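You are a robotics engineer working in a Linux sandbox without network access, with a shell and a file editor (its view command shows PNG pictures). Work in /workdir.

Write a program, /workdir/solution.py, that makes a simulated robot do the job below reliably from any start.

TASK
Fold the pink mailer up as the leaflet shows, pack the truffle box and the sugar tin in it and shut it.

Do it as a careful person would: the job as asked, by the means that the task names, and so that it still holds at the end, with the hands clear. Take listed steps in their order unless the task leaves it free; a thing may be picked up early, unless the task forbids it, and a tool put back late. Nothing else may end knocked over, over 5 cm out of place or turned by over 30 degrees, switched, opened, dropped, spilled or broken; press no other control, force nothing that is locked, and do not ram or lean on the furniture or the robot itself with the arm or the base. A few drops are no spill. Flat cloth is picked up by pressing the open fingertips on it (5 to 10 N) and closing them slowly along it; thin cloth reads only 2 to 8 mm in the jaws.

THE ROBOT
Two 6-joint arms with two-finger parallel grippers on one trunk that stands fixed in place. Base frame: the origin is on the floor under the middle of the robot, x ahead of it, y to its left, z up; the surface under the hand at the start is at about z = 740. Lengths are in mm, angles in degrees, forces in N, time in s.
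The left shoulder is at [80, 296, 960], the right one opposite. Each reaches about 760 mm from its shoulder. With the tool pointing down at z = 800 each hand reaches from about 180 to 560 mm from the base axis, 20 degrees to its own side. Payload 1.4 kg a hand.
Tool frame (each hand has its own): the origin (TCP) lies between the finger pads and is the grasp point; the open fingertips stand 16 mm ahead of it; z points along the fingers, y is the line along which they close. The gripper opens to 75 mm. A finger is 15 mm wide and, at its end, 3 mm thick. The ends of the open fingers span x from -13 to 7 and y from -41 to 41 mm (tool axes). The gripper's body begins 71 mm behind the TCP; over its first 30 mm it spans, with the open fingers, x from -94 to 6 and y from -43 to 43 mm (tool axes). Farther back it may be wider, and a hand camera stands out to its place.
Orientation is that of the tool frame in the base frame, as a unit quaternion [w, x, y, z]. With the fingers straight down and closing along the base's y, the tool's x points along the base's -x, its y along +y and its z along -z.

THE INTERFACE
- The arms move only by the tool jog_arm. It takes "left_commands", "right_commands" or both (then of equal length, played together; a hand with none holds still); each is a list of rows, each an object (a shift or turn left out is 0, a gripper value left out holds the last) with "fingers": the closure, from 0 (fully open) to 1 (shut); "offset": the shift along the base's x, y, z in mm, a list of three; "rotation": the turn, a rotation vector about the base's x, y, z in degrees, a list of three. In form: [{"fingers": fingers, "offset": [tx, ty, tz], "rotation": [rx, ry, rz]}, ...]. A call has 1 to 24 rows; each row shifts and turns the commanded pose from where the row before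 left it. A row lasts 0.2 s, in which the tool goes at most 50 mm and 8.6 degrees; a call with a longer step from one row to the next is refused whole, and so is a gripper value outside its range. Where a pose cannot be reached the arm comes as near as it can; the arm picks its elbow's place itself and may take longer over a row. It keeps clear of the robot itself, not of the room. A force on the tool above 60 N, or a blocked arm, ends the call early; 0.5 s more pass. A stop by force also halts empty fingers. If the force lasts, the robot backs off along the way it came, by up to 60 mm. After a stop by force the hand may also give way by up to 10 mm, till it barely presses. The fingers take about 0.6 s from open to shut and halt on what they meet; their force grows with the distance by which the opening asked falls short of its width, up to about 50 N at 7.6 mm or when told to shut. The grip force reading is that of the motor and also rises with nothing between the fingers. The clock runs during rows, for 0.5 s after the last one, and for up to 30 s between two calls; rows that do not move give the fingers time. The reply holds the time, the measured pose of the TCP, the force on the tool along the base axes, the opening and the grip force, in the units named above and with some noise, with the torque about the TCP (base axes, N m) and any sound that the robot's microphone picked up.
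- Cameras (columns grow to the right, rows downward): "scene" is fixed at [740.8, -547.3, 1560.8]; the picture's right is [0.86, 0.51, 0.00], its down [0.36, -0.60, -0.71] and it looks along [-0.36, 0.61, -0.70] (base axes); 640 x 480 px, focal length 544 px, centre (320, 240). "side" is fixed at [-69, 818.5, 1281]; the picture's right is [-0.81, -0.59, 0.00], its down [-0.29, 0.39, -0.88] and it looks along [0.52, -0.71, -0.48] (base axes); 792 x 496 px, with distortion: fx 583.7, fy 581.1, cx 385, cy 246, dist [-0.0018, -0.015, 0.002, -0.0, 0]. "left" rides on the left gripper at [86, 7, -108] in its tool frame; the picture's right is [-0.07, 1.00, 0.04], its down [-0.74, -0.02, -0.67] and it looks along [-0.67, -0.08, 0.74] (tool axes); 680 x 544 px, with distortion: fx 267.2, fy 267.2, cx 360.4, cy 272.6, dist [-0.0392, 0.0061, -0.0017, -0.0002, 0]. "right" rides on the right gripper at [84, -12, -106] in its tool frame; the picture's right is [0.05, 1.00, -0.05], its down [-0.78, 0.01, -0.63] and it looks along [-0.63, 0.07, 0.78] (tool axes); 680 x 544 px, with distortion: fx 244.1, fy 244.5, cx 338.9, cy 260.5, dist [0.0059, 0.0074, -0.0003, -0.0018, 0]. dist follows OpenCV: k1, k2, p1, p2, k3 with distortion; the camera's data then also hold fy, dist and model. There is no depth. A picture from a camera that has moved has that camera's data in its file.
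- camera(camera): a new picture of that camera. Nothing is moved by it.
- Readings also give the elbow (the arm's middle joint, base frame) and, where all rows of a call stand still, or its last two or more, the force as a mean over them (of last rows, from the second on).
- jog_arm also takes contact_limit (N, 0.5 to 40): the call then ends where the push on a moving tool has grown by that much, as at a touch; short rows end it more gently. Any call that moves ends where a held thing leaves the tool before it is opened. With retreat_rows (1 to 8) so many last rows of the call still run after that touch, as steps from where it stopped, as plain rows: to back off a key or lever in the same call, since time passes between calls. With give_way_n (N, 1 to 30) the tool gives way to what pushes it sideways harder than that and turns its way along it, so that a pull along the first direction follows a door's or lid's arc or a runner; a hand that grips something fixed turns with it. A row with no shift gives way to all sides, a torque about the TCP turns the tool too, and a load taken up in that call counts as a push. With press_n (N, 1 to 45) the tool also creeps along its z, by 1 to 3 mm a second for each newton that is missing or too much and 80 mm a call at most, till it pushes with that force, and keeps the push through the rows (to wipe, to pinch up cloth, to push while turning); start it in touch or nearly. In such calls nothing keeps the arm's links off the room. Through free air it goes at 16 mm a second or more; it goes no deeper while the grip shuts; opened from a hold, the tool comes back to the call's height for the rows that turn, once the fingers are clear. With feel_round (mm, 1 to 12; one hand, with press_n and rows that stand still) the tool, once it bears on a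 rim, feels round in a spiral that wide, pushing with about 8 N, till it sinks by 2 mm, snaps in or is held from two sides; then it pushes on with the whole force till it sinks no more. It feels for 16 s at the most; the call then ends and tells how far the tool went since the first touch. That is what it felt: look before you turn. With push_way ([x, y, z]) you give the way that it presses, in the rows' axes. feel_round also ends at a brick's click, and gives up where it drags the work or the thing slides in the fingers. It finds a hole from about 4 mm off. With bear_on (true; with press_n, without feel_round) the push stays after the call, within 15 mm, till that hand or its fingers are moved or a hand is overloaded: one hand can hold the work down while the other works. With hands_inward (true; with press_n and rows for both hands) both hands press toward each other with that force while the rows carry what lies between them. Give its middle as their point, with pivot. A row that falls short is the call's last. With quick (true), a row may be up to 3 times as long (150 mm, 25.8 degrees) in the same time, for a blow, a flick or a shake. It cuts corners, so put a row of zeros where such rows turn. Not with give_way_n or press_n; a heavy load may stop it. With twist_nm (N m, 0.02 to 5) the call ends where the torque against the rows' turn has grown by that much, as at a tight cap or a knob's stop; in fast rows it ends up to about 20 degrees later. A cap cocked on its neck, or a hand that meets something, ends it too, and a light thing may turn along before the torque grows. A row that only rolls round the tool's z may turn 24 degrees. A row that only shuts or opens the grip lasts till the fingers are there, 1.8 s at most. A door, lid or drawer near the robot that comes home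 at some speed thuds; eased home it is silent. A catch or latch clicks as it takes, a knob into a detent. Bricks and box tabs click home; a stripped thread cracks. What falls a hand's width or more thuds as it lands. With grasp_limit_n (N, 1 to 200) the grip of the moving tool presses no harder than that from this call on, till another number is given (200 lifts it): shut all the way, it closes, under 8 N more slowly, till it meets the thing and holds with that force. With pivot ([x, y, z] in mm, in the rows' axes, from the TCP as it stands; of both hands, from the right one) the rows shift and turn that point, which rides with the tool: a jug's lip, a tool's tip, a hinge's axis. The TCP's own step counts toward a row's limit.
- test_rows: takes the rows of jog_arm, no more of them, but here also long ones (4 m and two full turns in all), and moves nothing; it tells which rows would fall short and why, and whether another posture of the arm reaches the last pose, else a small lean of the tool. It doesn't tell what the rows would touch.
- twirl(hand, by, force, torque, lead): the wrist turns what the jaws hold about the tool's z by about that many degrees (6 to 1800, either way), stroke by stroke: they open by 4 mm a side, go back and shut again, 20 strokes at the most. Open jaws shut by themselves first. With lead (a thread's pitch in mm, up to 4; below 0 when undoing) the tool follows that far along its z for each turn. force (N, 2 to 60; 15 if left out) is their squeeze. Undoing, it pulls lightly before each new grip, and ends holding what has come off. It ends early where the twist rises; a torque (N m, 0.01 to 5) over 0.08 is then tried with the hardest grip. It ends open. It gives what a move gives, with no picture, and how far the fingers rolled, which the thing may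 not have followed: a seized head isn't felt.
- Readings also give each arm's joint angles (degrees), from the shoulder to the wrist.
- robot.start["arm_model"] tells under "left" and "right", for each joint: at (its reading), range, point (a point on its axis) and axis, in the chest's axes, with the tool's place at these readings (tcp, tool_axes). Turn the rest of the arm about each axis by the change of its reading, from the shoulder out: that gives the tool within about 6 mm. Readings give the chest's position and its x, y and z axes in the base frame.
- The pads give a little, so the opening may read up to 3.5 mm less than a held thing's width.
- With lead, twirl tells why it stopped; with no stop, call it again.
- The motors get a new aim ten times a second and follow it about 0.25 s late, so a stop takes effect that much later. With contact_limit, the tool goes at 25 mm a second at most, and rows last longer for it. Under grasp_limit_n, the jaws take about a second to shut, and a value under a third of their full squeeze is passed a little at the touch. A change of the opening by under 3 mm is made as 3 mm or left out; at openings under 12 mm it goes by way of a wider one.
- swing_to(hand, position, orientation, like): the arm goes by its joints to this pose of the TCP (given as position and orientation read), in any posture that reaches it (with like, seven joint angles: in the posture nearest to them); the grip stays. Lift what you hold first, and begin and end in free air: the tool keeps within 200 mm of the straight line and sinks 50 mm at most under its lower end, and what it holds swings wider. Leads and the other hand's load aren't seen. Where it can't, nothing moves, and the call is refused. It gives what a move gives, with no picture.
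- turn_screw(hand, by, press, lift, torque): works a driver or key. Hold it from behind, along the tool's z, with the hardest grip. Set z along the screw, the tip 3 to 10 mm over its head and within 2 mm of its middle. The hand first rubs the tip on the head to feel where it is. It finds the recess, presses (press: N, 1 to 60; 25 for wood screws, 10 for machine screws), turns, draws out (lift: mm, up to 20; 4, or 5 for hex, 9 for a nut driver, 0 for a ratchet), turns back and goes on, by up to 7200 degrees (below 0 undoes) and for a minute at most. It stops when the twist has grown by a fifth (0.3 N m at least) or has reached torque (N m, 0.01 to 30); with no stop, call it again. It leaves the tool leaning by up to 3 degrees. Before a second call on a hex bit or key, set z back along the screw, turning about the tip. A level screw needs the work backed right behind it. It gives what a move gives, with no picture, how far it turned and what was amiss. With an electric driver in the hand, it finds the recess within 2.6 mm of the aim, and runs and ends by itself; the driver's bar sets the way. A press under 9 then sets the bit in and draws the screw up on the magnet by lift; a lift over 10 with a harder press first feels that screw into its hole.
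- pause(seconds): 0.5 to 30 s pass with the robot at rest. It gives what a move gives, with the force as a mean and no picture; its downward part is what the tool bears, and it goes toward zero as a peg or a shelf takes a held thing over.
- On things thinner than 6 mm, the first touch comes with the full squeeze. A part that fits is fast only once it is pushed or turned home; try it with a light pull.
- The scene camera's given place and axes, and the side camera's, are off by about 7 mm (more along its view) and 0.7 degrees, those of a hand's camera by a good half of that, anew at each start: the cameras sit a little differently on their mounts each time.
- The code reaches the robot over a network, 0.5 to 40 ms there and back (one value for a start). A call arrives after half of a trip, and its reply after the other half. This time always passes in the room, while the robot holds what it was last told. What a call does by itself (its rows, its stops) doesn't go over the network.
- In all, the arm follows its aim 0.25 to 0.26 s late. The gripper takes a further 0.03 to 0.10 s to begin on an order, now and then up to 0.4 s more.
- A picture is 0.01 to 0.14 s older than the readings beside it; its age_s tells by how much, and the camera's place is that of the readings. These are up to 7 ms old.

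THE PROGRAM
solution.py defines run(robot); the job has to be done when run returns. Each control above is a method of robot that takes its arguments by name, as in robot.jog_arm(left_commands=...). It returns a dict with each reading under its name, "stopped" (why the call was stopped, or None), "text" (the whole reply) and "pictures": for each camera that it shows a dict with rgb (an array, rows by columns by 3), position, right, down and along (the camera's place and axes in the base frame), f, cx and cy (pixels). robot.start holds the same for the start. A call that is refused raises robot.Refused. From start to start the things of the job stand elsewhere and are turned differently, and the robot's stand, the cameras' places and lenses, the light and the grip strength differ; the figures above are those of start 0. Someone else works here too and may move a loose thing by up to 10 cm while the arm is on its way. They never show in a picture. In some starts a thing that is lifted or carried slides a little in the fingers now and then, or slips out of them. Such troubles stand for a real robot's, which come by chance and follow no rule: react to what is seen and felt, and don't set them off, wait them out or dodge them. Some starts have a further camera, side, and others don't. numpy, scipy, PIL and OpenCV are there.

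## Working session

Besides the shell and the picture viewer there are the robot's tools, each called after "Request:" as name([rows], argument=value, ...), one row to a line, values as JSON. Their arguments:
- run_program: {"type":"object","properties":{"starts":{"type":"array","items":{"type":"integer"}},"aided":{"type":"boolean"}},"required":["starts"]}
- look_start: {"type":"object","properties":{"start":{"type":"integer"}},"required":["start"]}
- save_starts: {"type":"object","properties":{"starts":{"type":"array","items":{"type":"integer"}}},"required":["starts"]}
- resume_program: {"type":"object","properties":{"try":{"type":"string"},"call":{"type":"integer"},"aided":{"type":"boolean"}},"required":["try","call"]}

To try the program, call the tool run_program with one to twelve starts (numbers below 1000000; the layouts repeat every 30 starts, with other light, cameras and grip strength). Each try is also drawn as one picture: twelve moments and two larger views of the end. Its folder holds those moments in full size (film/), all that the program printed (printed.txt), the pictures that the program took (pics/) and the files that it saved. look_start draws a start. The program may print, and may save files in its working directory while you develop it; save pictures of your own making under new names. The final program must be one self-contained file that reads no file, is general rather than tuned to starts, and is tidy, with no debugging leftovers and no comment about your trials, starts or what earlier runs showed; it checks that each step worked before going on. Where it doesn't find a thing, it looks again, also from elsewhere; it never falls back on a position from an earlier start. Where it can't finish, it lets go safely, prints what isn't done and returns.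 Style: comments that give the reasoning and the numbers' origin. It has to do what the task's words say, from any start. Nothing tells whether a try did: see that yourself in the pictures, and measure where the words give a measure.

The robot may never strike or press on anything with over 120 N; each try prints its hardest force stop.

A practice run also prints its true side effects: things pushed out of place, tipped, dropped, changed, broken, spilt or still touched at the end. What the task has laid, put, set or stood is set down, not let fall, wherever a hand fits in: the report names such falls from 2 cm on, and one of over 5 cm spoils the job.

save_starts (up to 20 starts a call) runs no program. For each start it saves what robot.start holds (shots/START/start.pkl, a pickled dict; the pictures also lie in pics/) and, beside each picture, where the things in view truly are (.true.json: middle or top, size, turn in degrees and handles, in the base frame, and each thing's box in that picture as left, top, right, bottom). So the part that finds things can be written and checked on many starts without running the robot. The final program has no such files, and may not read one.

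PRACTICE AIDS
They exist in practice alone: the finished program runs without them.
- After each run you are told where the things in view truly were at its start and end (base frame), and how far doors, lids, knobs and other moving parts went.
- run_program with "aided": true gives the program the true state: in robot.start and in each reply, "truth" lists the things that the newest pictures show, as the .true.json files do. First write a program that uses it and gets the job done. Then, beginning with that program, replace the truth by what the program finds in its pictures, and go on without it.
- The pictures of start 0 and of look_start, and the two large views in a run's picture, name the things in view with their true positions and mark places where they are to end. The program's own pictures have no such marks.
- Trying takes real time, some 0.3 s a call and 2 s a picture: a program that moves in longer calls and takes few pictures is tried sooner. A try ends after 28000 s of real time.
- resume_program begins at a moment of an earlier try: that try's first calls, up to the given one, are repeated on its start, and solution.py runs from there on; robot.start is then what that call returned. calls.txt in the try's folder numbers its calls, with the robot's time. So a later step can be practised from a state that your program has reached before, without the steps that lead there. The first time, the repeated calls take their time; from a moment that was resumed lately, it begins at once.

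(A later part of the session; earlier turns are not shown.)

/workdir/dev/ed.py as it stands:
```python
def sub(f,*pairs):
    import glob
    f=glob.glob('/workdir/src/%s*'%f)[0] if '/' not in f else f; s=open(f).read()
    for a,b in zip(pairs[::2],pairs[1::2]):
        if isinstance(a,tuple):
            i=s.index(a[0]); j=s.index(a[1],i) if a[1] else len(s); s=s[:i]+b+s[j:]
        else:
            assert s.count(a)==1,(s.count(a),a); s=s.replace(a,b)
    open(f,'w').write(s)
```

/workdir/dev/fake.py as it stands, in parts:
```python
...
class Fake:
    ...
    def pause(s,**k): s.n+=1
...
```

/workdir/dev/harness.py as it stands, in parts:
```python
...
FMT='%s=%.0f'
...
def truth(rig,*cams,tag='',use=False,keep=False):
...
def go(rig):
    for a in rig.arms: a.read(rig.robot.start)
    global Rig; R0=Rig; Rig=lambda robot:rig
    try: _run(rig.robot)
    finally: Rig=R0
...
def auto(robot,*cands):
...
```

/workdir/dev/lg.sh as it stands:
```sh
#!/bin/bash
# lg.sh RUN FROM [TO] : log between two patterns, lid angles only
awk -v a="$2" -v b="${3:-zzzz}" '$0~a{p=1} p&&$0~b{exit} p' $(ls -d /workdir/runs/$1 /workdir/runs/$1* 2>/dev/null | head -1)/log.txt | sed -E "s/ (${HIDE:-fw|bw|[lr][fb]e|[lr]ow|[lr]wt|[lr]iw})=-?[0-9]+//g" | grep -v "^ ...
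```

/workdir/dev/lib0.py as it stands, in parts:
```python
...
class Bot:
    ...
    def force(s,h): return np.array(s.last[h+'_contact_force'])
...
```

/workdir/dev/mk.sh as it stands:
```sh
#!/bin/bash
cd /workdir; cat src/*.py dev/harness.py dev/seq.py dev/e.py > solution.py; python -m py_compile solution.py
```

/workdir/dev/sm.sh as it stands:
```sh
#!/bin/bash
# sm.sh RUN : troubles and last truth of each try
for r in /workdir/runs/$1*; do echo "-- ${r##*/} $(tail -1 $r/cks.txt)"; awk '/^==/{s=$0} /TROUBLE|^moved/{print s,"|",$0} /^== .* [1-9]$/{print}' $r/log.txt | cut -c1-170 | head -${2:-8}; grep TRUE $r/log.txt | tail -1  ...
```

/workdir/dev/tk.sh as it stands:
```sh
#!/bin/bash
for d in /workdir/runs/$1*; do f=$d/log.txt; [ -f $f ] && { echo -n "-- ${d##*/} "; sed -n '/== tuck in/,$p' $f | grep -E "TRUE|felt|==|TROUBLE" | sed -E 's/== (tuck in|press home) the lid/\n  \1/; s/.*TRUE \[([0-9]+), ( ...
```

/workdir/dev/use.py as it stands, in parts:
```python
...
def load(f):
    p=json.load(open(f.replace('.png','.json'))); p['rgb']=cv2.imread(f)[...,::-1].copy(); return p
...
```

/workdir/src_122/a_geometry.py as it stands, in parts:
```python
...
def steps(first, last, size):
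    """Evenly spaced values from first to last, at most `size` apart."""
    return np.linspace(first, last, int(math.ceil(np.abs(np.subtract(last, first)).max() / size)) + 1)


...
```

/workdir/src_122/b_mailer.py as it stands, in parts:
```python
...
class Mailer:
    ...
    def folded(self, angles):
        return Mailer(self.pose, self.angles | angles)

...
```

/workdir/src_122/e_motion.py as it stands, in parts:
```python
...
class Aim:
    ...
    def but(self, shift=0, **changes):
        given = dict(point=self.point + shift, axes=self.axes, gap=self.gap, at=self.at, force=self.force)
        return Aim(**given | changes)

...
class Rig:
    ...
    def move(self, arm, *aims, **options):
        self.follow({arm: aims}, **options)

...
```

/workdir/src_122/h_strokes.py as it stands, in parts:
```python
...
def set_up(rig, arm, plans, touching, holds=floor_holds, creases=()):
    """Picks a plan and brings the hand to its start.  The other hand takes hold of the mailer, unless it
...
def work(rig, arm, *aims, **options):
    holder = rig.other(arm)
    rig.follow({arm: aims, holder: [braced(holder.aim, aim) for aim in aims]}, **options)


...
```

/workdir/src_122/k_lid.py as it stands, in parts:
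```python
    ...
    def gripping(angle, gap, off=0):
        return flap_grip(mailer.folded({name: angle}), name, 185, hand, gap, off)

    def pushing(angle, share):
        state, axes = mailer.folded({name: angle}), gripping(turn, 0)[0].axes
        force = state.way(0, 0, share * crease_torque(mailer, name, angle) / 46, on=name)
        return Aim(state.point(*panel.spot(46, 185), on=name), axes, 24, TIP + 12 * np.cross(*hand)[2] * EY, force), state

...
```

```bash
cd /workdir/dev; ./sm.sh 124 | cut -c1-200; ./tk.sh 124 | grep -v '^$' | cut -c1-420; cat ../src/k_lid.py
```

```text
-- 124_start105 phl1 688 1624
== pack the truffle box 0 | TROUBLE the hands find no room run do_job act pack pick_up choose
== tuck in the lid 0 | TROUBLE the right hand has left its path go run do_job act tuck_in track
== tuck in the lid 0 | TROUBLE the hands find no room go run do_job settle lead_to choose
== tuck in the lid 2
== press home the lid 1
 #688 TRUE [425, 12, 743] -92 fw=90 l=88 tf=92 lfe=90 low=90 lwt=94 liw=86 llw=95 rfe=90 row=90 rwt=93 riw=86 rlw=94
-- 124_start30 til 567 1058
 #567 TRUE [415, -3, 742] -95 fw=89 l=92 tf=88 lfe=90 low=90 lwt=94 liw=86 llw=96 rfe=90 row=90 rwt=90 riw=89 rlw=95
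-- 124_start32 phl4 680 2106
== press home the lid 1
== press home the lid 2
== press home the lid 3
== press home the lid 4
== press home the lid 4 | TROUBLE 5 attempts to press home the lid have failed <module> run main go run do_job
 #680 TRUE [405, 3, 744] -93 fw=90 l=80 tf=98 lfe=90 low=90 lwt=93 liw=86 llw=90 rfe=90 rwt=93 riw=87 rlw=94
-- 124_start40 til 571 1035
 #571 TRUE [411, -6, 739] -94 fw=89 l=92 tf=88 lfe=90 low=90 lwt=94 liw=86 llw=95 rfe=90 rwt=92 riw=88 rlw=94
-- 124_start41 til 642 1202
 #642 TRUE [414, -3, 746] -91 fw=89 l=92 lfe=90 low=90 lwt=94 liw=86 llw=95 rfe=90 row=90 rwt=91 riw=88 rlw=93
-- 124_start42 rrow 393 674
== fold the front wall 1
== lift the right inner wall 1
== close the right side 0 | TROUBLE the mailer is not as it was expected act close_side plumb_walls set_up look look
== close the right side 0 | TROUBLE the mailer is not as it was expected persist recover relocate inspect look look
== close the right side 0 | TROUBLE the mailer is not as it was expected persist recover relocate inspect look look
== close the right side 0 | TROUBLE the mailer is not as it was expected persist recover relocate inspect look look
 #422 TRUE [396, -7, 740] -90 3 fw=90 bw=87 lfe=85 lbe=88 low=39 lwt=2 liw=24 llw=1 rfe=88 row=48 rwt=3 riw=28
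-- 124_start44 til 558 1013
 #558 TRUE [421, -7, 746] -92 fw=89 l=92 tf=88 lfe=90 low=90 lwt=94 liw=86 llw=97 rfe=90 rwt=92 riw=87 rlw=94
-- 124_start61 til 569 1022
 #569 TRUE [416, -11, 742] -93 fw=89 bw=91 l=92 tf=88 lfe=90 low=90 lwt=94 liw=86 llw=94 rfe=90 row=90 rwt=91 riw=88 rlw=94
-- 124_start63 til 564 1048
 #564 TRUE [433, -3, 743] -91 fw=89 l=92 tf=88 lfe=90 low=90 lwt=94 liw=86 llw=96 rfe=90 rwt=90 riw=89 rlw=95
-- 124_start64 til 617 1192
== fold the front wall 0 | TROUBLE the hands find no room do_job act crease_front_wall fold_over set_up choose
== fold the front wall 1
== fold the front wall 1 | TROUBLE a move ended early: out of reach fold_over set_up bring travel move follow
== fold the front wall 2
== fold the front wall 2 | TROUBLE a move ended early: out of reach fold_over set_up bring travel move follow
== fold the front wall 3
 #617 TRUE [418, -10, 734] -94 fw=89 l=92 lfe=90 low=90 lwt=94 liw=86 llw=95 rfe=90 row=90 rwt=91 riw=89 rlw=95
-- 124_start68 til 586 1085
== pack the sugar tin 0 | TROUBLE the hands find no room run do_job act pack set_up choose
== pack the sugar tin 1
 #586 TRUE [415, 3, 751] -92 fw=89 l=89 tf=90 lfe=90 lbe=90 low=90 lwt=94 liw=86 llw=95 row=90 rwt=92 riw=87 rlw=95
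-- 124_start81 phl2 664 1708
== press home the lid 1
== press home the lid 2
 #664 TRUE [408, 5, 746] -91 fw=90 l=85 tf=94 lfe=90 lbe=90 low=90 lwt=93 liw=86 llw=95 rfe=90 rwt=93 rlw=94
-- 124_start105    tuck in 0 451:-9/69 451:-3/89 451:-9/117 451:-9/118 451:-4/120 451:10/113 451:18/118 451:21/125 451:26/124 449:28/129 llw=84 446:28/132 llw=84 440:29/137 llw=85 TROUBLE the right hand has left its path go run do_job act tuck_in track 440:29/137 llw=85 felt 0.09 72.5 TROUBLE the hands find no room go run do_job settle lead_to choose felt 0.06 73.0    tuck in 2 425:16/80 llw=87 425:17/104 llw=87 425:
-- 124_start30    tuck in 0 425:-8/66 425:-7/93 425:-10/113 425:-9/115 425:5/115 425:15/115 425:17/115 425:26/115 425:32/115 431:42/115 434:52/115 434:60/115 433:65/114 414:92/88 414:92/88 felt 0.91 92.5 415:92/88 
-- 124_start32    tuck in 0 415:-6/66 415:-5/90 415:-6/116 415:-5/119 415:1/118 415:11/114 415:15/121 415:20/124 415:26/124 415:47/118 415:58/117 415:67/116 416:71/116 409:91/88 410:91/88 felt 0.87 83.0 411:82/97    press home 0 407:91/88 407:91/88 felt 0.88 82.5 409:81/97    press home 1 406:91/88 406:91/88 felt 0.88 82.0 408:81/97    press home 2 405:91/88 405:92/88 felt 0.88 82.0 407:81/98    press home 3 404:91/8
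-- 124_start40    tuck in 0 421:-7/67 421:-7/89 421:-8/118 421:-8/118 421:5/116 419:10/116 419:14/118 419:23/122 419:28/123 419:38/122 422:47/123 422:57/122 422:61/122 410:91/88 410:91/88 felt 0.87 92.5 411:92/88 
-- 124_start41    tuck in 0 419:-5/65 419:-4/90 419:-5/117 419:-5/118 419:10/109 419:14/116 419:17/121 419:24/125 419:33/124 419:43/124 421:55/122 423:61/121 412:92/88 412:92/88 felt 0.91 92.5 414:92 
-- 124_start42 
-- 124_start44    tuck in 0 428:-6/66 428:-4/90 428:-5/114 428:-4/115 428:8/115 428:10/115 428:17/115 428:22/115 428:33/115 429:47/115 429:57/115 433:65/114 433:70/113 421:92/88 421:92/88 felt 0.92 92.5 421:92/88 
-- 124_start61    tuck in 0 426:-8/70 426:-7/94 426:-8/118 426:-8/118 426:tf=117 426:12/112 426:14/117 426:18/122 426:24/124 426:37/123 426:58/114 427:67/114 430:70/113 414:92/88 414:92/88 felt 0.91 92.5 416:92/88 
-- 124_start63    tuck in 0 429:-8/66 429:-7/93 429:-8/115 429:-8/115 429:2/115 429:14/115 429:16/115 429:20/115 429:24/115 439:53/109 440:62/109 440:69/108 446:69/104 432:92/88 432:92/88 felt 0.92 92.5 433:92/88 
-- 124_start64    tuck in 0 426:-8/68 426:-8/94 426:-8/116 426:-8/119 426:tf=117 426:12/111 426:16/114 426:20/120 426:27/120 426:52/109 426:60/109 429:67/106 435:69/105 416:92/88 417:92/88 felt 0.89 92.5 418:92 
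-- 124_start68    tuck in 0 427:-7/66 427:-5/90 427:-6/118 427:-6/119 427:-4/125 427:15/124 427:17/124 427:22/129 427:27/129 426:39/129 425:54/126 423:63/126 423:68/125 415:92/88 415:92/88 felt 0.88 90.5 415:89/90 
-- 124_start81    tuck in 0 413:-8/65 413:-8/91 413:-8/120 413:-8/120 413:tf=118 413:10/113 413:14/118 413:19/124 412:26/124 410:45/120 410:54/119 412:63/119 414:68/118 406:91/88 406:91/88 felt 0.90 88.0 407:87/93    press home 0 407:91/88 407:91/88 felt 0.91 88.0 407:87/93    press home 1 408:91/88 408:91/88 felt 0.87 85.5 409:85/95    press home 2 406:91/88 406:91/88 felt 0.87 86.0 408:85/94 


# ------------------------------------------------------------------------------------------------
# The lid.
# ------------------------------------------------------------------------------------------------

LID_PARTS = ["lid", "tuck flap", "front wall"]
PRESS_RADIUS = 75  # so far from its hinge a fingertip presses the lid, while the other one hangs outside
TUCKED = 116  # the tuck flap's fold on its way in; under 105 degrees its end would land on the front wall


def flap_grip(mailer, name, across, hand, gap, off=0, force=(0, 0, 0)):
    """A stage with the jaws astride a flap, or drawn back by `off`.  `hand` gives the tool's x and z in the flap."""
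    axes = mailer.frame(name)[:3, :3] @ np.c_[hand[0], np.cross(hand[1], hand[0]), hand[1]]
    point = mailer.point(*PANEL[name].spot(42, across) + HALF_CARD * EZ, on=name)
    return Aim(point - off * axes[:, 2], axes, gap, force=force), mailer


def wing_stroke(mailer, name, slant, turn):
    """Takes an upright wing by its faces and twists it round its crease by `turn`, which spares the lid's
    own crease.  From there the outer fingertip pushes it nearly flat."""
    panel = PANEL[name]
    hand = panel.away * cos(slant) - EY * sin(slant), -EY * cos(slant) - panel.away * sin(slant)

    def gripping(angle, gap, off=0):
        return flap_grip(mailer.folded({name: angle}), name, 185, hand, gap, off)

    def pushing(angle, share):
        state, axes = mailer.folded({name: angle}), gripping(turn, 0)[0].axes
        force = state.way(0, 0, share * crease_torque(mailer, name, angle) / 46, on=name)
        return Aim(state.point(*panel.spot(46, 185), on=name), axes, 24, TIP + 12 * np.cross(*hand)[2] * EY, force), state

    first = min(mailer.angles[name], turn)
    return [gripping(first, 36, 45), gripping(first, 36), *(gripping(angle, 0) for angle in steps(first, turn, 7)),
            *(pushing(angle, 1) for angle in steps(turn, 160, 7)), *(pushing(angle, 0) for angle in steps(160, 93, 10)),
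            gripping(93, 30), gripping(93, 30, 48)]


def crease_wing(rig, arm):
    name = f"{arm.side} lid wing"
    plans = (partial(wing_stroke, name=name, slant=slant, turn=turn) for slant in (56, 50, 62) for turn in (88, 78))
    start, astride, *aims = set_up(rig, arm, plans, [name], front_holds)
    pushing = [k for k, aim in enumerate(aims) if aim.force.any()]
    rig.move(arm, start, astride, speed=15)
    rig.move(arm, aims[0], rest=3)
    work(rig, arm, *aims[:pushing[0]])
    work(rig, arm, aims[pushing[0]], speed=12)
    drive(rig, arm, aims[pushing[0]:pushing[-1] + 1], 1, 6, 3, speed=12)
    rig.robot.pause(seconds=6)
    show(rig, arm); truth(rig, arm.side)
    work(rig, arm, *aims[pushing[-1] + 1:])
    finish_stroke(rig, arm, {"lid": 0, name: 93})


def tuck_stroke(mailer, sign, across, slant, turn):
    """Takes the tuck flap by its faces and twists it to 112 degrees; at 115 it would meet the wings.  The hand
    can only dip by `turn`, so the lid is leant back for the rest, and brought upright again afterward."""
    hand = sign * EX * sin(slant) - EY * cos(slant), -sign * EX * cos(slant) - EY * sin(slant)

    def stage(lid, fold, gap=0, off=0, push=0):
        state = mailer.folded({"lid": lid, "tuck flap": fold})
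        return flap_grip(state, "tuck flap", across * sign, hand, gap, off, state.way(0, 0, push, on="lid"))

    lid, fold = mailer.angles["lid"], mailer.angles["tuck flap"]
    # Each of the two creases takes about 1.5 N at the lid's far end.
    return [stage(lid, fold, 36, 45), stage(lid, fold, 36), stage(lid, fold),
            *(stage(*angles, push=-1) for angles in steps((lid, fold), (-4, turn + 4), 7)[1:]),
            *(stage(turn - angle, angle, push=-3) for angle in steps(turn + 10, 112, 7)),
            *(stage(*angles) for angles in steps((turn - 100, 100), (5, 64), 10)), stage(0, 64, 30), stage(0, 64, 30, 44)]


def crease_tuck(rig, arm):
    plans = (partial(tuck_stroke, sign=arm.sign, across=across, slant=slant, turn=turn)
             for turn in (80, 74) for slant in (38, 33, 43) for across in (10, 20))
    start, astride, *aims = set_up(rig, arm, plans, ["tuck flap"], front_holds)
    deepest = max(k for k, aim in enumerate(aims) if aim.force.any())
    rig.move(arm, start, astride, speed=15)
    rig.move(arm, aims[0], rest=3)
    drive(rig, arm, aims[:deepest + 1], 1, 3, 2, speed=12)
    rig.robot.pause(seconds=6)
    show(rig, arm); truth(rig, arm.side)
    work(rig, arm, *aims[deepest + 1:], speed=15)
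    finish_stroke(rig, arm, {"lid": 0, "tuck flap": 64})


def lid_press(mailer, sign, across, lean, angle, slant, gap, force):
    """A stage with the rear fingertip on the lid, while the tuck flap slides down the front wall."""
    hand, lid = tool_axes(90 - 90 * sign, (lean * sign, 0)), PANEL["lid"]
    state = mailer.folded({"lid": angle, "tuck flap": np.interp(angle, (67, 90), (106, 90))})
    return Aim(state.point(*lid.spot(PRESS_RADIUS, across * sign), on="lid"), mailer.axes @ rot_x(slant) @ hand,
               gap, (6, hand[1, 1] * gap / 2, 16), state.way(0, 0, force, on="lid")), state


def pressing_stroke(mailer, sign, across, lean):
    stage, first = partial(lid_press, mailer, sign, across, lean, slant=6, gap=70), min(mailer.angles["lid"], 85)
    stages = [stage(angle, force=4) for angle in steps(first, 91, 4)]
    (touching, _), (shut, state) = stages[0], stages[-1]
    return [(touching.slack(40 * EZ), mailer), (touching.slack(), mailer), *stages, (shut.slack(), state), (shut.slack(70 * EZ), state)]


def closing_strokes(mailer, sign, across, lean):
    """The jaws straddle the corner between lid and tuck flap.  First the front fingertip folds the flap.  Then both
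    swing the lid over until the flap is 15 mm inside.  Last the front one comes out, while the rear one pushes on."""
    hand, lid, tuck = tool_axes(90 - 90 * sign, (lean * sign, 0)), PANEL["lid"], PANEL["tuck flap"]
    first, loose = mailer.angles["lid"], min(mailer.angles[tuck.name], 100)

    def straddling(angle, fold, gap=None):
        state, slant = mailer.folded({"lid": angle, tuck.name: fold}), max(angle + fold / 2 - 88, 0)
        on_flap = np.interp(fold, (loose, TUCKED), (0, 3.2))
        on_lid = (crease_torque(mailer, "lid", angle) - on_flap * (45 + lid.length * cos(fold))) / 100 * (angle > first)
        gap = gap or min((45 * sin(fold) + 12) / cos(angle - slant), OPEN)
        force = state.way(0, 0, on_flap, on=tuck.name) + state.way(0, 0, on_lid, on="lid")
        return Aim(state.point(*tuck.spot(45, across * sign), on=tuck.name), mailer.axes @ rot_x(slant) @ hand,
                   gap, (6, -hand[1, 1] * gap / 2, 16), force), state

    def swinging(angles):
        return [straddling(angle, TUCKED, 2 * 45 * cos(TUCKED / 2)) for angle in angles]

    press, upright = partial(lid_press, mailer, sign, across, lean), min(first, 48)
    held = np.clip(first / 0.58, 36, 62)
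    return ([(straddling(first, loose)[0].slack(25 * EZ), mailer), straddling(first, loose),
             *(straddling(upright, fold) for fold in np.interp(range(1, 7), (0, 4), (loose, TUCKED))),
             *swinging(steps(upright, held, 5)[1:])],
            swinging(steps(held, 67, 5)[1:]),
            [press(68, 26, 47, 4), press(70, 10, 47, 4), *pressing_stroke(mailer.folded({"lid": 72}), sign, across, lean)[2:]])


def lid_plan(rig, arm, stroke, stages_of=list):
    plans = (partial(stroke, sign=arm.sign, across=across, lean=lean) for lean in (30, 38, 46, 22) for across in (10, 25, 40))
    return choose(plans, lambda plan: (rig.room(arm, aim, None, state, LID_PARTS) for aim, state in stages_of(plan(rig.mailer))), 3)


def press_home(rig, arm, stroke, minutes):
    """Only the tuck flap's friction keeps the lid shut, so the lid is held down until its crease has slackened."""
    *aims, slack, clear = (aim for aim, _ in stroke)
    rig.move(arm, *aims, speed=10)
    show(rig, arm); truth(rig, "right")
    if arm.point[2] > slack.point[2] + 30:
        raise Trouble("the lid does not go down")
    # The flap wedges against the front wall on its last millimetres.
    rig.move(arm, slack.but(force=-(14 + 3 * rig.attempt) * EZ), speed=10)
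    for _ in range(2 * minutes):
        rig.robot.pause(seconds=30)
    show(rig, arm); truth(rig, "right")
    rig.move(arm, aims[-1], slack, clear, speed=10)
    rig.mailer = stroke[-1][1]
    inspect(rig, ["lid", "tuck flap"])


def tuck_in(rig, arm):
    """The other hand holds the tray at a front corner, where the wing comes last, until the push goes straight down."""
    plan = lid_plan(rig, arm, closing_strokes, itertools.chain.from_iterable)
    aims = set_up(rig, arm, [lambda mailer: plan(mailer)[0]], LID_PARTS, partial(rim_holds, rows=(-38,), gap=22))
    folding, swinging, pressing = plan(rig.mailer)
    extra = track(rig, arm, aims, np.zeros(3))
    rig.mailer = folding[-1][1]
    let_go(rig, rig.other(arm))
    rig.park(rig.other(arm))
    track(rig, arm, [aim for aim, _ in swinging], extra)
    press_home(rig, arm, pressing, 1)


def press_lid(rig, arm):
    plan = lid_plan(rig, arm, pressing_stroke)
    rig.bring({arm: plan(rig.mailer)[0][0]})
    look(rig, *rig.arms)
    press_home(rig, arm, plan(rig.mailer), 3)
```

```bash
cd /workdir/dev; sed -n '1,60p' ../src/b_mailer.py; cat > t.py <<'E'
import pickle,glob,numpy as np
for r in sorted(glob.glob('../runs/12[124]_start*'))+sorted(glob.glob('../runs/118_start*')):
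    ck=[l.split() for l in open(r+'/cks.txt')]; n=[int(c[1]) for c in ck if c[0].startswith('til')]
    if not n: continue
    f=[f for f in sorted(glob.glob(r+'/look*.pkl')) if int(f[-7:-4])<=n[-1]]
    out=r[8:]
    for ff in f[-2:]:
        T=pickle.load(open(ff,'rb'))['truth']
        out+=' | '+' '.join('%s=%s'%(''.join(w[0] for w in k.split()),T.get('pink mailer '+k,{}).get('now','?')) for k in ('lid','tuck flap','front wall','back wall','left lid wing','right lid wing'))
    print(out)
print(T['pink mailer lid'],T['pink mailer'])
E
python t.py
```

```text
# ------------------------------------------------------------------------------------------------
# The mailer.  Its frame lies in the middle of the base panel, half way through the card: x to the
# right, y toward the lid.  The outline is measured from pictures of the flat blank.
# ------------------------------------------------------------------------------------------------

HALF_CARD = 1.5
WALL_Y, LID_Y, TUCK_Y, TUCK_END = 59.0, 126.2, 240.8, 301.0
EAR_X, EAR_END, WING_X, WING_END = 90.0, 146.0, 82.0, 141.0
WALL_HEIGHT, ROLLED_WALL = 68.5, 9.4
OUTER_X, TOP_X, INNER_X, INNER_END = 93.3, 160.2, 167.1, 233.0


class Panel:
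    """A convex piece of the blank, in the flat blank's coordinates.  Its first side is its crease;
    `sides` marks each side as a cut edge (c), a fold (f) or of no use to the cameras (-)."""

    def __init__(self, name, parent, corners, sides, mirror=(1, 1)):
        self.name, self.parent, self.sides = name, parent, sides
        self.corners = np.c_[vec(*corners) * mirror, np.zeros(len(corners))]
        along = np.roll(self.corners, -1, 0) - self.corners
        outward = np.cross(along, EZ) / norm(along, axis=1)[:, None]
        self.outward = outward * np.sign(outward[0] @ (self.corners[0] - self.corners.mean(0)))
        self.limits = (self.outward * self.corners).sum(1)
        self.axis, self.away = np.cross(EZ, self.outward[0]), -self.outward[0]
        self.length, self.crease_length = np.ptp(self.corners @ self.away), norm(along[0])

    def spot(self, radius, across):
        """The point of the outer face that lies `radius` from the crease, at `across` along it."""
        return self.away * (self.corners[0] @ self.away + radius) + np.abs(self.axis) * across - HALF_CARD * EZ

    def beyond(self, points):
        """How far points of the flat blank lie outside this panel's outline."""
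        return (points @ self.outward.T - self.limits).max(-1)


def cut_panels():
    def strip(half_width, near, far):
        return [(-half_width, near), (half_width, near), (half_width, far), (-half_width, far)]

    def side_strip(near, far, near_half, far_half):
        return [(near, -near_half), (near, near_half), (far, far_half), (far, -far_half)]

    ear = [(EAR_X, 124), (EAR_X, 61.5), (143, 61.5), (EAR_END, 66), (EAR_END, 108), (121, 122)]
    wing = [(WING_X, 234), (WING_X, 127), (100, 133), (115, 144), (130, 160.5), (WING_END, 177.5), (WING_END, 213)]
    tuck = [(-78, TUCK_Y), (78, TUCK_Y), (78, 281), (72, 295), (56, TUCK_END),
            (-56, TUCK_END), (-72, 295), (-78, 281)]
    panels = [Panel("base", None, strip(OUTER_X, -WALL_Y, WALL_Y), "ffff"),
              Panel("front wall", "base", strip(EAR_X, -WALL_Y, -125.5), "ffcf"),
              Panel("back wall", "base", strip(EAR_X, WALL_Y, LID_Y), "ffff"),
              Panel("lid", "back wall", strip(WING_X, LID_Y, TUCK_Y), "ffff"),
              Panel("tuck flap", "lid", tuck, "fc--c--c")]
    for side, sign in SIDES.items():
        panels += [
            Panel(f"{side} front ear", "front wall", ear, "fc-ccc", (sign, -1)),
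            Panel(f"{side} back ear", "back wall", ear, "fc-ccc", (sign, 1)),
            Panel(f"{side} outer wall", "base", side_strip(OUTER_X, TOP_X, 60.4, 60.4), "fcfc", (sign, 1)),
            Panel(f"{side} wall top", f"{side} outer wall", side_strip(TOP_X, INNER_X, 58, 56), "f-f-", (sign, 1)),
            Panel(f"{side} inner wall", f"{side} wall top", side_strip(INNER_X, INNER_END, 56, 53), "fccc", (sign, 1)),
            Panel(f"{side} lid wing", "lid", wing, "fcccccc", (sign, 1))]
    return panels
121_start35 | l=-9.7 tf=66.4 fw=90.0 bw=90.5 llw=95.3 rlw=95.2 | l=91.4 tf=88.2 fw=89.4 bw=? llw=94.8 rlw=95.1
121_start36 | l=-8.6 tf=65.2 fw=90.0 bw=90.9 llw=96.0 rlw=95.1 | l=91.5 tf=? fw=89.4 bw=? llw=94.6 rlw=95.0
121_start37 | l=-6.8 tf=63.9 fw=90.3 bw=91.0 llw=95.0 rlw=94.5 | l=91.5 tf=88.1 fw=89.4 bw=? llw=94.9 rlw=94.4
121_start39 | l=-9.3 tf=65.7 fw=89.9 bw=90.7 llw=97.0 rlw=94.2 | l=91.5 tf=? fw=89.4 bw=? llw=96.8 rlw=94.2
121_start58 | l=-7.5 tf=64.8 fw=90.0 bw=90.4 llw=95.0 rlw=96.3 | l=91.2 tf=88.4 fw=89.2 bw=? llw=94.9 rlw=91.2
122_start43 | l=-6.8 tf=63.3 fw=90.0 bw=90.7 llw=96.2 rlw=93.9 | l=91.5 tf=88.1 fw=89.4 bw=? llw=94.9 rlw=93.8
122_start47 | l=-8.2 tf=64.9 fw=90.1 bw=90.9 llw=96.8 rlw=94.2 | l=91.5 tf=88.1 fw=89.4 bw=? llw=96.7 rlw=94.1
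122_start49 | l=-9.2 tf=65.8 fw=89.3 bw=90.7 llw=94.6 rlw=95.3 | l=91.5 tf=88.1 fw=89.4 bw=? llw=94.5 rlw=94.7
122_start52 | l=-7.9 tf=64.5 fw=90.1 bw=90.9 llw=95.7 rlw=94.6 | l=91.5 tf=88.1 fw=89.4 bw=? llw=94.8 rlw=94.6
122_start55 | l=-9.8 tf=66.6 fw=90.5 bw=90.5 llw=95.9 rlw=95.0 | l=91.5 tf=88.1 fw=89.4 bw=? llw=95.1 rlw=94.9
122_start57 | l=-8.7 tf=65.8 fw=90.1 bw=90.3 llw=96.2 rlw=97.5 | l=91.5 tf=88.1 fw=89.4 bw=? llw=96.1 rlw=97.3
122_start76 | l=-7.6 tf=64.3 fw=90.1 bw=90.9 llw=96.9 rlw=94.6 | l=91.5 tf=88.1 fw=89.4 bw=? llw=96.8 rlw=94.5
124_start105 | l=15.4 tf=77.8 fw=89.9 bw=91.1 llw=87.2 rlw=94.4 | l=84.1 tf=95.0 fw=89.4 bw=90.8 llw=94.9 rlw=94.3
124_start30 | l=-7.5 tf=64.5 fw=90.3 bw=90.8 llw=96.6 rlw=95.3 | l=91.5 tf=88.1 fw=89.4 bw=? llw=96.4 rlw=95.2
124_start32 | l=-6.7 tf=64.2 fw=90.0 bw=90.8 llw=93.5 rlw=93.8 | l=81.6 tf=97.0 fw=89.3 bw=? llw=90.0 rlw=93.7
124_start40 | l=-6.9 tf=64.0 fw=90.1 bw=91.0 llw=95.0 rlw=94.2 | l=91.5 tf=88.1 fw=89.4 bw=? llw=94.8 rlw=94.1
124_start41 | l=-4.8 tf=63.1 fw=89.9 bw=91.0 llw=94.9 rlw=92.8 | l=91.5 tf=? fw=89.4 bw=? llw=94.7 rlw=92.7
124_start44 | l=-6.1 tf=63.4 fw=90.2 bw=91.0 llw=97.5 rlw=94.6 | l=91.5 tf=88.1 fw=89.4 bw=? llw=97.4 rlw=94.5
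124_start61 | l=-7.8 tf=64.6 fw=90.1 bw=91.0 llw=95.4 rlw=94.6 | l=91.5 tf=88.1 fw=89.4 bw=90.8 llw=93.9 rlw=94.5
124_start63 | l=-8.4 tf=64.7 fw=89.8 bw=91.0 llw=96.5 rlw=95.6 | l=91.5 tf=88.1 fw=89.4 bw=? llw=96.4 rlw=95.4
124_start64 | l=-7.8 tf=64.1 fw=89.7 bw=90.8 llw=95.2 rlw=95.6 | l=91.5 tf=? fw=89.4 bw=? llw=95.1 rlw=95.2
124_start68 | l=-8.3 tf=64.8 fw=90.5 bw=91.0 llw=96.2 rlw=96.0 | l=89.1 tf=90.5 fw=89.4 bw=? llw=95.0 rlw=95.0
124_start81 | l=-8.5 tf=65.1 fw=90.0 bw=90.8 llw=95.0 rlw=96.3 | l=86.7 tf=92.8 fw=89.3 bw=? llw=94.9 rlw=94.6
118_start31 | l=-8.0 tf=65.2 fw=90.1 bw=90.6 llw=95.9 rlw=94.8 | l=91.5 tf=88.1 fw=89.4 bw=? llw=95.1 rlw=94.7
118_start33 | l=-7.8 tf=64.4 fw=90.0 bw=90.8 llw=98.0 rlw=94.3 | l=91.5 tf=88.1 fw=89.4 bw=? llw=97.8 rlw=94.2
118_start34 | l=-9.3 tf=66.1 fw=89.9 bw=90.8 llw=97.5 rlw=96.0 | l=91.5 tf=88.1 fw=89.4 bw=? llw=97.4 rlw=96.0
118_start56 | l=-6.0 tf=64.0 fw=90.0 bw=90.7 llw=98.1 rlw=95.9 | l=91.5 tf=? fw=89.4 bw=? llw=97.9 rlw=95.8
118_start59 | l=-8.6 tf=65.6 fw=90.1 bw=90.2 llw=96.8 rlw=98.6 | l=91.3 tf=88.3 fw=89.3 bw=? llw=96.7 rlw=98.4
{'name': 'pink mailer lid', 'centre': [441.0, 3.0, 804.0], 'moves': 'turns', 'axis': [0.07, -1.0, 0.0], 'pivot': [498.0, 7.0, 806.0], 'now': 91.3, 'shut_open': [90.0, 0.0]} {'name': 'pink mailer', 'centre': [440.0, 3.0, 739.0], 'size': [186.0, 118.0, 3.0], 'yaw': -86.0, 'tilt': 0, 'foot_top_z': [738.0, 741.0]}
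```

```bash
cd /workdir/dev; cat ../runs/124_start32/cks.txt | tail -11 | tr '\n' ';'; cat > e.py <<'E'
def twist(rig,arm,name,last,secs):
    plans = (partial(wing_stroke, name=name, slant=slant, turn=88) for slant in (56, 50, 62))
    rig.mailer=rig.mailer.folded({name:min(rig.mailer.angles[name],last-3)})
    start, astride, *aims = set_up(rig, arm, plans, [name], front_holds)
    n=[k for k, aim in enumerate(aims) if aim.force.any()][0]
    first=rig.mailer.angles[name]; rest=max(first,0.58*last)
    rig.move(arm, start, astride, speed=15); rig.move(arm, aims[0], rest=3); work(rig, arm, *aims[:n])
    a=truth(rig,arm.side)[name]
    while secs>0: rig.robot.pause(seconds=min(secs,30)); secs-=30
    k=int(round((n-1)*(rest-first)/(88-first)))
    work(rig,arm,*aims[k:n][::-1],aims[k].but(gap=40),aims[k].but(gap=40),aims[k].but(-45*aims[k].axes[:,2],gap=40))
    b=truth(rig,arm.side)[name]; rig.robot.pause(seconds=10); c=truth(rig,arm.side)[name]
    rig.mailer=rig.mailer.folded({name:c})
    return a,b,c
def main(robot):
    rig=auto(robot,'124_start32:pst')
    for s in (0,5,20,60,180,600): print(s,twist(rig,rig.right,'right lid wing',88,s))
    for i in range(3):
        rig.robot.pause(seconds=30); print(truth(rig,'right')['right lid wing'])
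E
./mk.sh
```

```text
ptb 425 754;pst 461 815;frlw 483 853;fllw 505 897;ftf 526 942;til 575 1058;phl 596 1266;phl1 617 1475;phl2 638 1686;phl3 659 1896;phl4 680 2106;
```

Request:
resume_program(try="124_start32", call=461, aided=true)

```text
start 32: the program ran to its end; ended at 1921 s after 102 calls; force stops 0; side effects: gift front is still touched; picture: runs/125_start32/film.png
truly, at the start (base frame, mm): pink mailer middle [419.0, 180.0, 744.0], turned -77.0 degrees; truffle box middle [478.0, 496.0, 753.0], turned -2.0 degrees; pink mailer inside top [423.0, 181.0, 745.0], turned -77.0 degrees; sugar tin middle [639.0, -12.0, 752.0], turned 31.0 degrees; battery middle [407.0, -342.0, 757.0], turned -131.0 degrees; battery middle [437.0, -368.0, 757.0], turned -131.0 degrees; battery rest middle [422.0, -355.0, 750.0], turned -131.0 degrees; copper post middle [315.0, 537.0, 773.0], turned 53.0 degrees; copper post middle [307.0, 606.0, 773.0], turned 22.0 degrees; white globe middle [515.0, -338.0, 767.0], turned -54.0 degrees; white globe middle [549.0, -386.0, 767.0], turned -54.0 degrees; copper post middle [304.0, 693.0, 773.0], turned 24.0 degrees; white globe middle [562.0, -304.0, 767.0], turned -54.0 degrees; globe holder middle [556.0, -345.0, 748.0], turned -144.0 degrees; white globe middle [597.0, -352.0, 767.0], turned -54.0 degrees; pink mailer left inner wall middle [376.0, 375.0, 744.0], turned to -0.0 degrees (shut 90.0, open 0.0)
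truly, at the end (base frame, mm): pink mailer middle [412.0, 3.0, 744.0], turned -90.0 degrees; truffle box middle [446.0, 6.0, 756.0], turned -90.0 degrees; pink mailer inside top [416.0, 3.0, 746.0], turned -90.0 degrees; sugar tin middle [396.0, -11.0, 755.0], turned 5.0 degrees; pink mailer left front ear middle [379.0, 93.0, 776.0], turned to 89.5 degrees (shut 90.0, open 0.0); pink mailer front wall middle [353.0, 3.0, 777.0], turned to 89.5 degrees (shut 90.0, open 0.0); pink mailer left wall top middle [412.0, 93.0, 811.0], turned to 92.9 degrees (shut 90.0, open 0.0); pink mailer left inner wall middle [412.0, 90.0, 778.0], turned to 86.5 degrees (shut 90.0, open 0.0); pink mailer left outer wall middle [412.0, 97.0, 778.0], turned to 89.6 degrees (shut 90.0, open 0.0); pink mailer right lid wing middle [454.0, -95.0, 869.0], turned to 51.0 degrees (shut 90.0, open 0.0); pink mailer left back ear middle [445.0, 93.0, 776.0], turned to 89.5 degrees (shut 90.0, open 0.0); pink mailer right wall top middle [412.0, -87.0, 811.0], turned to 92.6 degrees (shut 90.0, open 0.0); pink mailer back wall middle [471.0, 3.0, 778.0], turned to 89.6 degrees (shut 90.0, open 0.0); pink mailer right outer wall middle [412.0, -90.0, 778.0], turned to 89.6 degrees (shut 90.0, open 0.0); pink mailer right inner wall middle [412.0, -83.0, 778.0], turned to 86.8 degrees (shut 90.0, open 0.0); pink mailer right front ear middle [379.0, -87.0, 776.0], turned to 89.5 degrees (shut 90.0, open 0.0)
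truly, parts that move: pink mailer left inner wall turns from 90 (shut) to 0 (open) degrees: -0 at the start, -0 to 121.8 on the way, 86.5 at the end; pink mailer left wall top turns from 90 (shut) to 0 (open) degrees: -0 at the start, -0 to 94.9 on the way, 92.9 at the end; pink mailer left outer wall turns from 90 (shut) to 0 (open) degrees: -0 at the start, -0 to 90.4 on the way, 89.6 at the end; pink mailer left front ear turns from 90 (shut) to 0 (open) degrees: -0 at the start, -75 to 150.1 on the way, 89.5 at the end; pink mailer left back ear turns from 90 (shut) to 0 (open) degrees: 0 at the start, 0 to 155.8 on the way, 89.5 at the end; pink mailer front wall turns from 90 (shut) to 0 (open) degrees: 0 at the start, 0 to 160.2 on the way, 89.5 at the end; pink mailer back wall turns from 90 (shut) to 0 (open) degrees: -0 at the start, -2.1 to 89.6 on the way, 89.6 at the end; pink mailer left lid wing turns from 90 (shut) to 0 (open) degrees: 0 at the start, 0 to 0.6 on the way, 0.5 at the end
0 (87.1, 42.7, 42.7)
5 (87.2, 49.8, 49.8)
20 (87.7, 51.1, 51.1)
60 (87.4, 51.1, 51.1)
180 (87.4, 51.1, 51.1)
600 (87.7, 51.1, 51.1)
51.1
51.1
51.0
```

```bash
cd /workdir/dev; cat > p.py <<'E'
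from ed import sub
sub('k_','steps(turn, 160, 7)), *(pushing(angle, 0) for angle in steps(160, 93, 10)),','steps(turn, 169, 7)), *(pushing(angle, 0) for angle in steps(169, 98, 10)),',
'gripping(93, 30), gripping(93, 30, 48)]','gripping(98, 30), gripping(98, 30, 48)]','name: 93})','name: 98})',
'def press_home(rig, arm, stroke, minutes):','def press_home(rig, arm, stroke):',
'''    for _ in range(2 * minutes):
        rig.robot.pause(seconds=30)
''','''    rig.robot.pause(seconds=20)
''','pressing, 1)','pressing)','plan(rig.mailer), 3)\n','plan(rig.mailer))\n')
E
python p.py; git diff --no-index ../src_122/k_lid.py ../src/k_lid.py | grep '^[+-]' | cut -c1-150; cat > e.py <<'E'
def main(robot):
    global UNTIL,FMT; UNTIL='til'
    go(auto(robot,'124:pst'))
E
./mk.sh; grep pst ../runs/124_start{81,105,68}/cks.txt; cat tk.sh
```

```text
../runs/124_start81/cks.txt:pst 488 839
../runs/124_start105/cks.txt:pst 476 854
../runs/124_start68/cks.txt:pst1 472 843
#!/bin/bash
for d in /workdir/runs/$1*; do f=$d/log.txt; [ -f $f ] && { echo -n "-- ${d##*/} "; sed -n '/== tuck in/,$p' $f | grep -E "TRUE|felt|==|TROUBLE" | sed -E 's/== (tuck in|press home) the lid/\n  \1/; s/.*TRUE \[([0-9]+), (-?[0-9]+).*\] -?[0-9]+ /\1:/; s/ (fw|bw|lfe|lbe|low|lwt|liw|rfe|rbe|row|rwt|riw)=[-0-9]+//g; s/(fw|bw)=[-0-9]+ ?//; s/ [lr]lw=9[0-9]//g; s/l=//; s/ tf=/\//' | tr '\n' ' ' | cut -c1-1200; echo; }; donebash: git: command not found
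```

Request:
resume_program(try="124_start32", call=461, aided=true)

```text
start 32: the program ran to its end; ended at 1025 s after 113 calls; force stops 0; side effects: none; picture: runs/126_start32/film.png
truly, at the start (base frame, mm): pink mailer middle [419.0, 180.0, 744.0], turned -77.0 degrees; truffle box middle [478.0, 496.0, 753.0], turned -2.0 degrees; pink mailer inside top [423.0, 181.0, 745.0], turned -77.0 degrees; sugar tin middle [639.0, -12.0, 752.0], turned 31.0 degrees; battery middle [407.0, -342.0, 757.0], turned -131.0 degrees; battery middle [437.0, -368.0, 757.0], turned -131.0 degrees; battery rest middle [422.0, -355.0, 750.0], turned -131.0 degrees; copper post middle [315.0, 537.0, 773.0], turned 53.0 degrees; copper post middle [307.0, 606.0, 773.0], turned 22.0 degrees; white globe middle [515.0, -338.0, 767.0], turned -54.0 degrees; white globe middle [549.0, -386.0, 767.0], turned -54.0 degrees; copper post middle [304.0, 693.0, 773.0], turned 24.0 degrees; white globe middle [562.0, -304.0, 767.0], turned -54.0 degrees; globe holder middle [556.0, -345.0, 748.0], turned -144.0 degrees; white globe middle [597.0, -352.0, 767.0], turned -54.0 degrees; pink mailer left inner wall middle [376.0, 375.0, 744.0], turned to -0.0 degrees (shut 90.0, open 0.0)
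truly, at the end (base frame, mm): pink mailer left wall top middle [422.0, 95.0, 811.0], turned to 93.9 degrees (shut 90.0, open 0.0); pink mailer left front ear middle [389.0, 95.0, 776.0], turned to 89.5 degrees (shut 90.0, open 0.0); pink mailer right wall top middle [420.0, -85.0, 811.0], turned to 93.2 degrees (shut 90.0, open 0.0); pink mailer left lid wing middle [423.0, 84.0, 784.0], turned to 96.2 degrees (shut 90.0, open 0.0); pink mailer left outer wall middle [422.0, 98.0, 778.0], turned to 89.6 degrees (shut 90.0, open 0.0); pink mailer left inner wall middle [422.0, 91.0, 778.0], turned to 85.5 degrees (shut 90.0, open 0.0); pink mailer lid middle [421.0, 5.0, 809.0], turned to 91.3 degrees (shut 90.0, open 0.0); pink mailer front wall middle [362.0, 6.0, 777.0], turned to 89.3 degrees (shut 90.0, open 0.0); pink mailer tuck flap middle [365.0, 6.0, 776.0], turned to 88.3 degrees (shut 90.0, open 0.0); pink mailer right front ear middle [387.0, -85.0, 776.0], turned to 89.5 degrees (shut 90.0, open 0.0); pink mailer right lid wing middle [421.0, -74.0, 784.0], turned to 97.9 degrees (shut 90.0, open 0.0); pink mailer right inner wall middle [420.0, -82.0, 778.0], turned to 86.2 degrees (shut 90.0, open 0.0); pink mailer right outer wall middle [419.0, -89.0, 778.0], turned to 89.6 degrees (shut 90.0, open 0.0); pink mailer back wall middle [479.0, 4.0, 778.0], turned to 91.0 degrees (shut 90.0, open 0.0); battery middle [407.0, -342.0, 757.0], turned -131.0 degrees; battery rest middle [422.0, -355.0, 750.0], turned -131.0 degrees
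truly, parts that move: pink mailer left inner wall turns from 90 (shut) to 0 (open) degrees: -0 at the start, -0 to 85.8 on the way, 85.5 at the end; pink mailer left wall top turns from 90 (shut) to 0 (open) degrees: 93.6 at the start, 93.6 to 94.9 on the way, 93.9 at the end; pink mailer left front ear turns from 90 (shut) to 0 (open) degrees: 89.5 at the start, 89.5 to 89.6 on the way, 89.5 at the end; pink mailer left outer wall turns from 90 (shut) to 0 (open) degrees: 89.6 at the start, 89.6 to 89.9 on the way, 89.6 at the end; pink mailer left lid wing turns from 90 (shut) to 0 (open) degrees: 0.5 at the start, -0.1 to 162.7 on the way, 96.2 at the end; pink mailer front wall turns from 90 (shut) to 0 (open) degrees: 89.4 at the start, 89.3 to 89.9 on the way, 89.3 at the end; pink mailer right wall top turns from 90 (shut) to 0 (open) degrees: 93.3 at the start, 93.2 to 93.3 on the way, 93.2 at the end; pink mailer lid turns from 90 (shut) to 0 (open) degrees: -0.1 at the start, -24.6 to 91.3 on the way, 91.3 at the end
```

```bash
cd /workdir/dev; ./tk.sh 126; ./lg.sh 126_start32 . "fold the tuck"; for d in ../runs/12[124]_start*; do echo -n "${d##*start}:"; grep -o "[lr]lw=1[0-9][0-9]" $d/log.txt | tr -d 'lrw=' | tr '\n' ' '; done
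```

```text
-- 126_start32    tuck in 0 416:-8/66 416:-6/90 417:-7/112 417:-6/115 417:9/115 418:20/112 418:21/115 418:32/115 418:36/115 438:48/110 432:55/109 431:62/107 431:66/106 420:91/88 420:91/88 felt 0.91 92.5 421:91/88 

== fold the right lid wing 0
#466 look rl [410.3 2.3] -90.4
 #467 near l [-53.6 -59.6 58.2] err [-0.3 -0.6 -1.1] push [-0.1 0. 0.1] w 30.2
 #468 hold l [-47.2 -58.5 47.5] err [0.5 -0.1 -0.5] push [-0.5 -0.2 -2.1] w 2.7
 #469 hold l [-45.8 -57.8 49.6] err [1.9 0.7 1.6] push [-0.2 -0. -14.9] w 2.7
 #474 r [37.1 54.4 131.6] err [-0. 4.7 5.5] push [-0.1 0.5 0.7] w 24.0
 #475 r [36.9 54.3 131.9] err [-0.3 4.6 5.7] push [-0. 0.5 0.8] w 24.0
 #476 r [36.9 54.3 131.9] err [-0.3 4.6 5.7] push [-0. 0.5 0.8] w 24.0
 #477 TRUE [412, 4, 744] -90 l=-5 rlw=166
#482 look rl [411.8 4.1] -89.6 l=-2(-1) rlw=96(-2)
 #483 TRUE [413, 4, 744] -90 l=-1 rlw=98
== fold the left lid wing 0
#488 look lr [412.6 5.1] -89.5
 #489 near r [52.9 -60.5 59.4] err [-0.4 -1.5 0.1] push [0.4 0. 0.3] w 30.0
 #490 hold r [48.2 -57.9 48.1] err [-0.2 -0.4 0.1] push [0.6 -0.4 -2.2] w 2.7
 #491 hold r [49.1 -55.8 50.3] err [0.7 1.7 2.3] push [0.1 -1.2 -15.3] w 2.7
 #496 l [-40.5 53.6 128.1] err [-3.4 2.8 1.8] push [0.2 -0.1 1.3] w 24.0
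 #497 l [-40.6 53.5 128.3] err [-3.4 2.7 2. ] push [0.3 0.2 0.8] w 24.0
 #498 l [-40.6 53.5 128.3] err [-3.4 2.7 2. ] push [0.3 0.2 0.8] w 24.0
 #499 TRUE [415, 3, 744] -90 l=-6 llw=163 rlw=98
#504 look lr [414.2 2.5] -90.6 l=-2(-1) llw=98(+1)
 #505 TRUE [415, 3, 744] -90 l=-1 llw=96 rlw=98
35:161 161 36:161 162 37:160 161 39:159 164 58:163 161 38:43:159 162 47:159 164 49:161 160 51:52:160 162 55:160 162 57:165 163 75:76:160 164 105:160 161 30:161 163 32:159 158 40:159 161 41:157 160 42:44:160 165 61:160 162 63:162 163 64:162 161 68:162 163 81:163 161 
```

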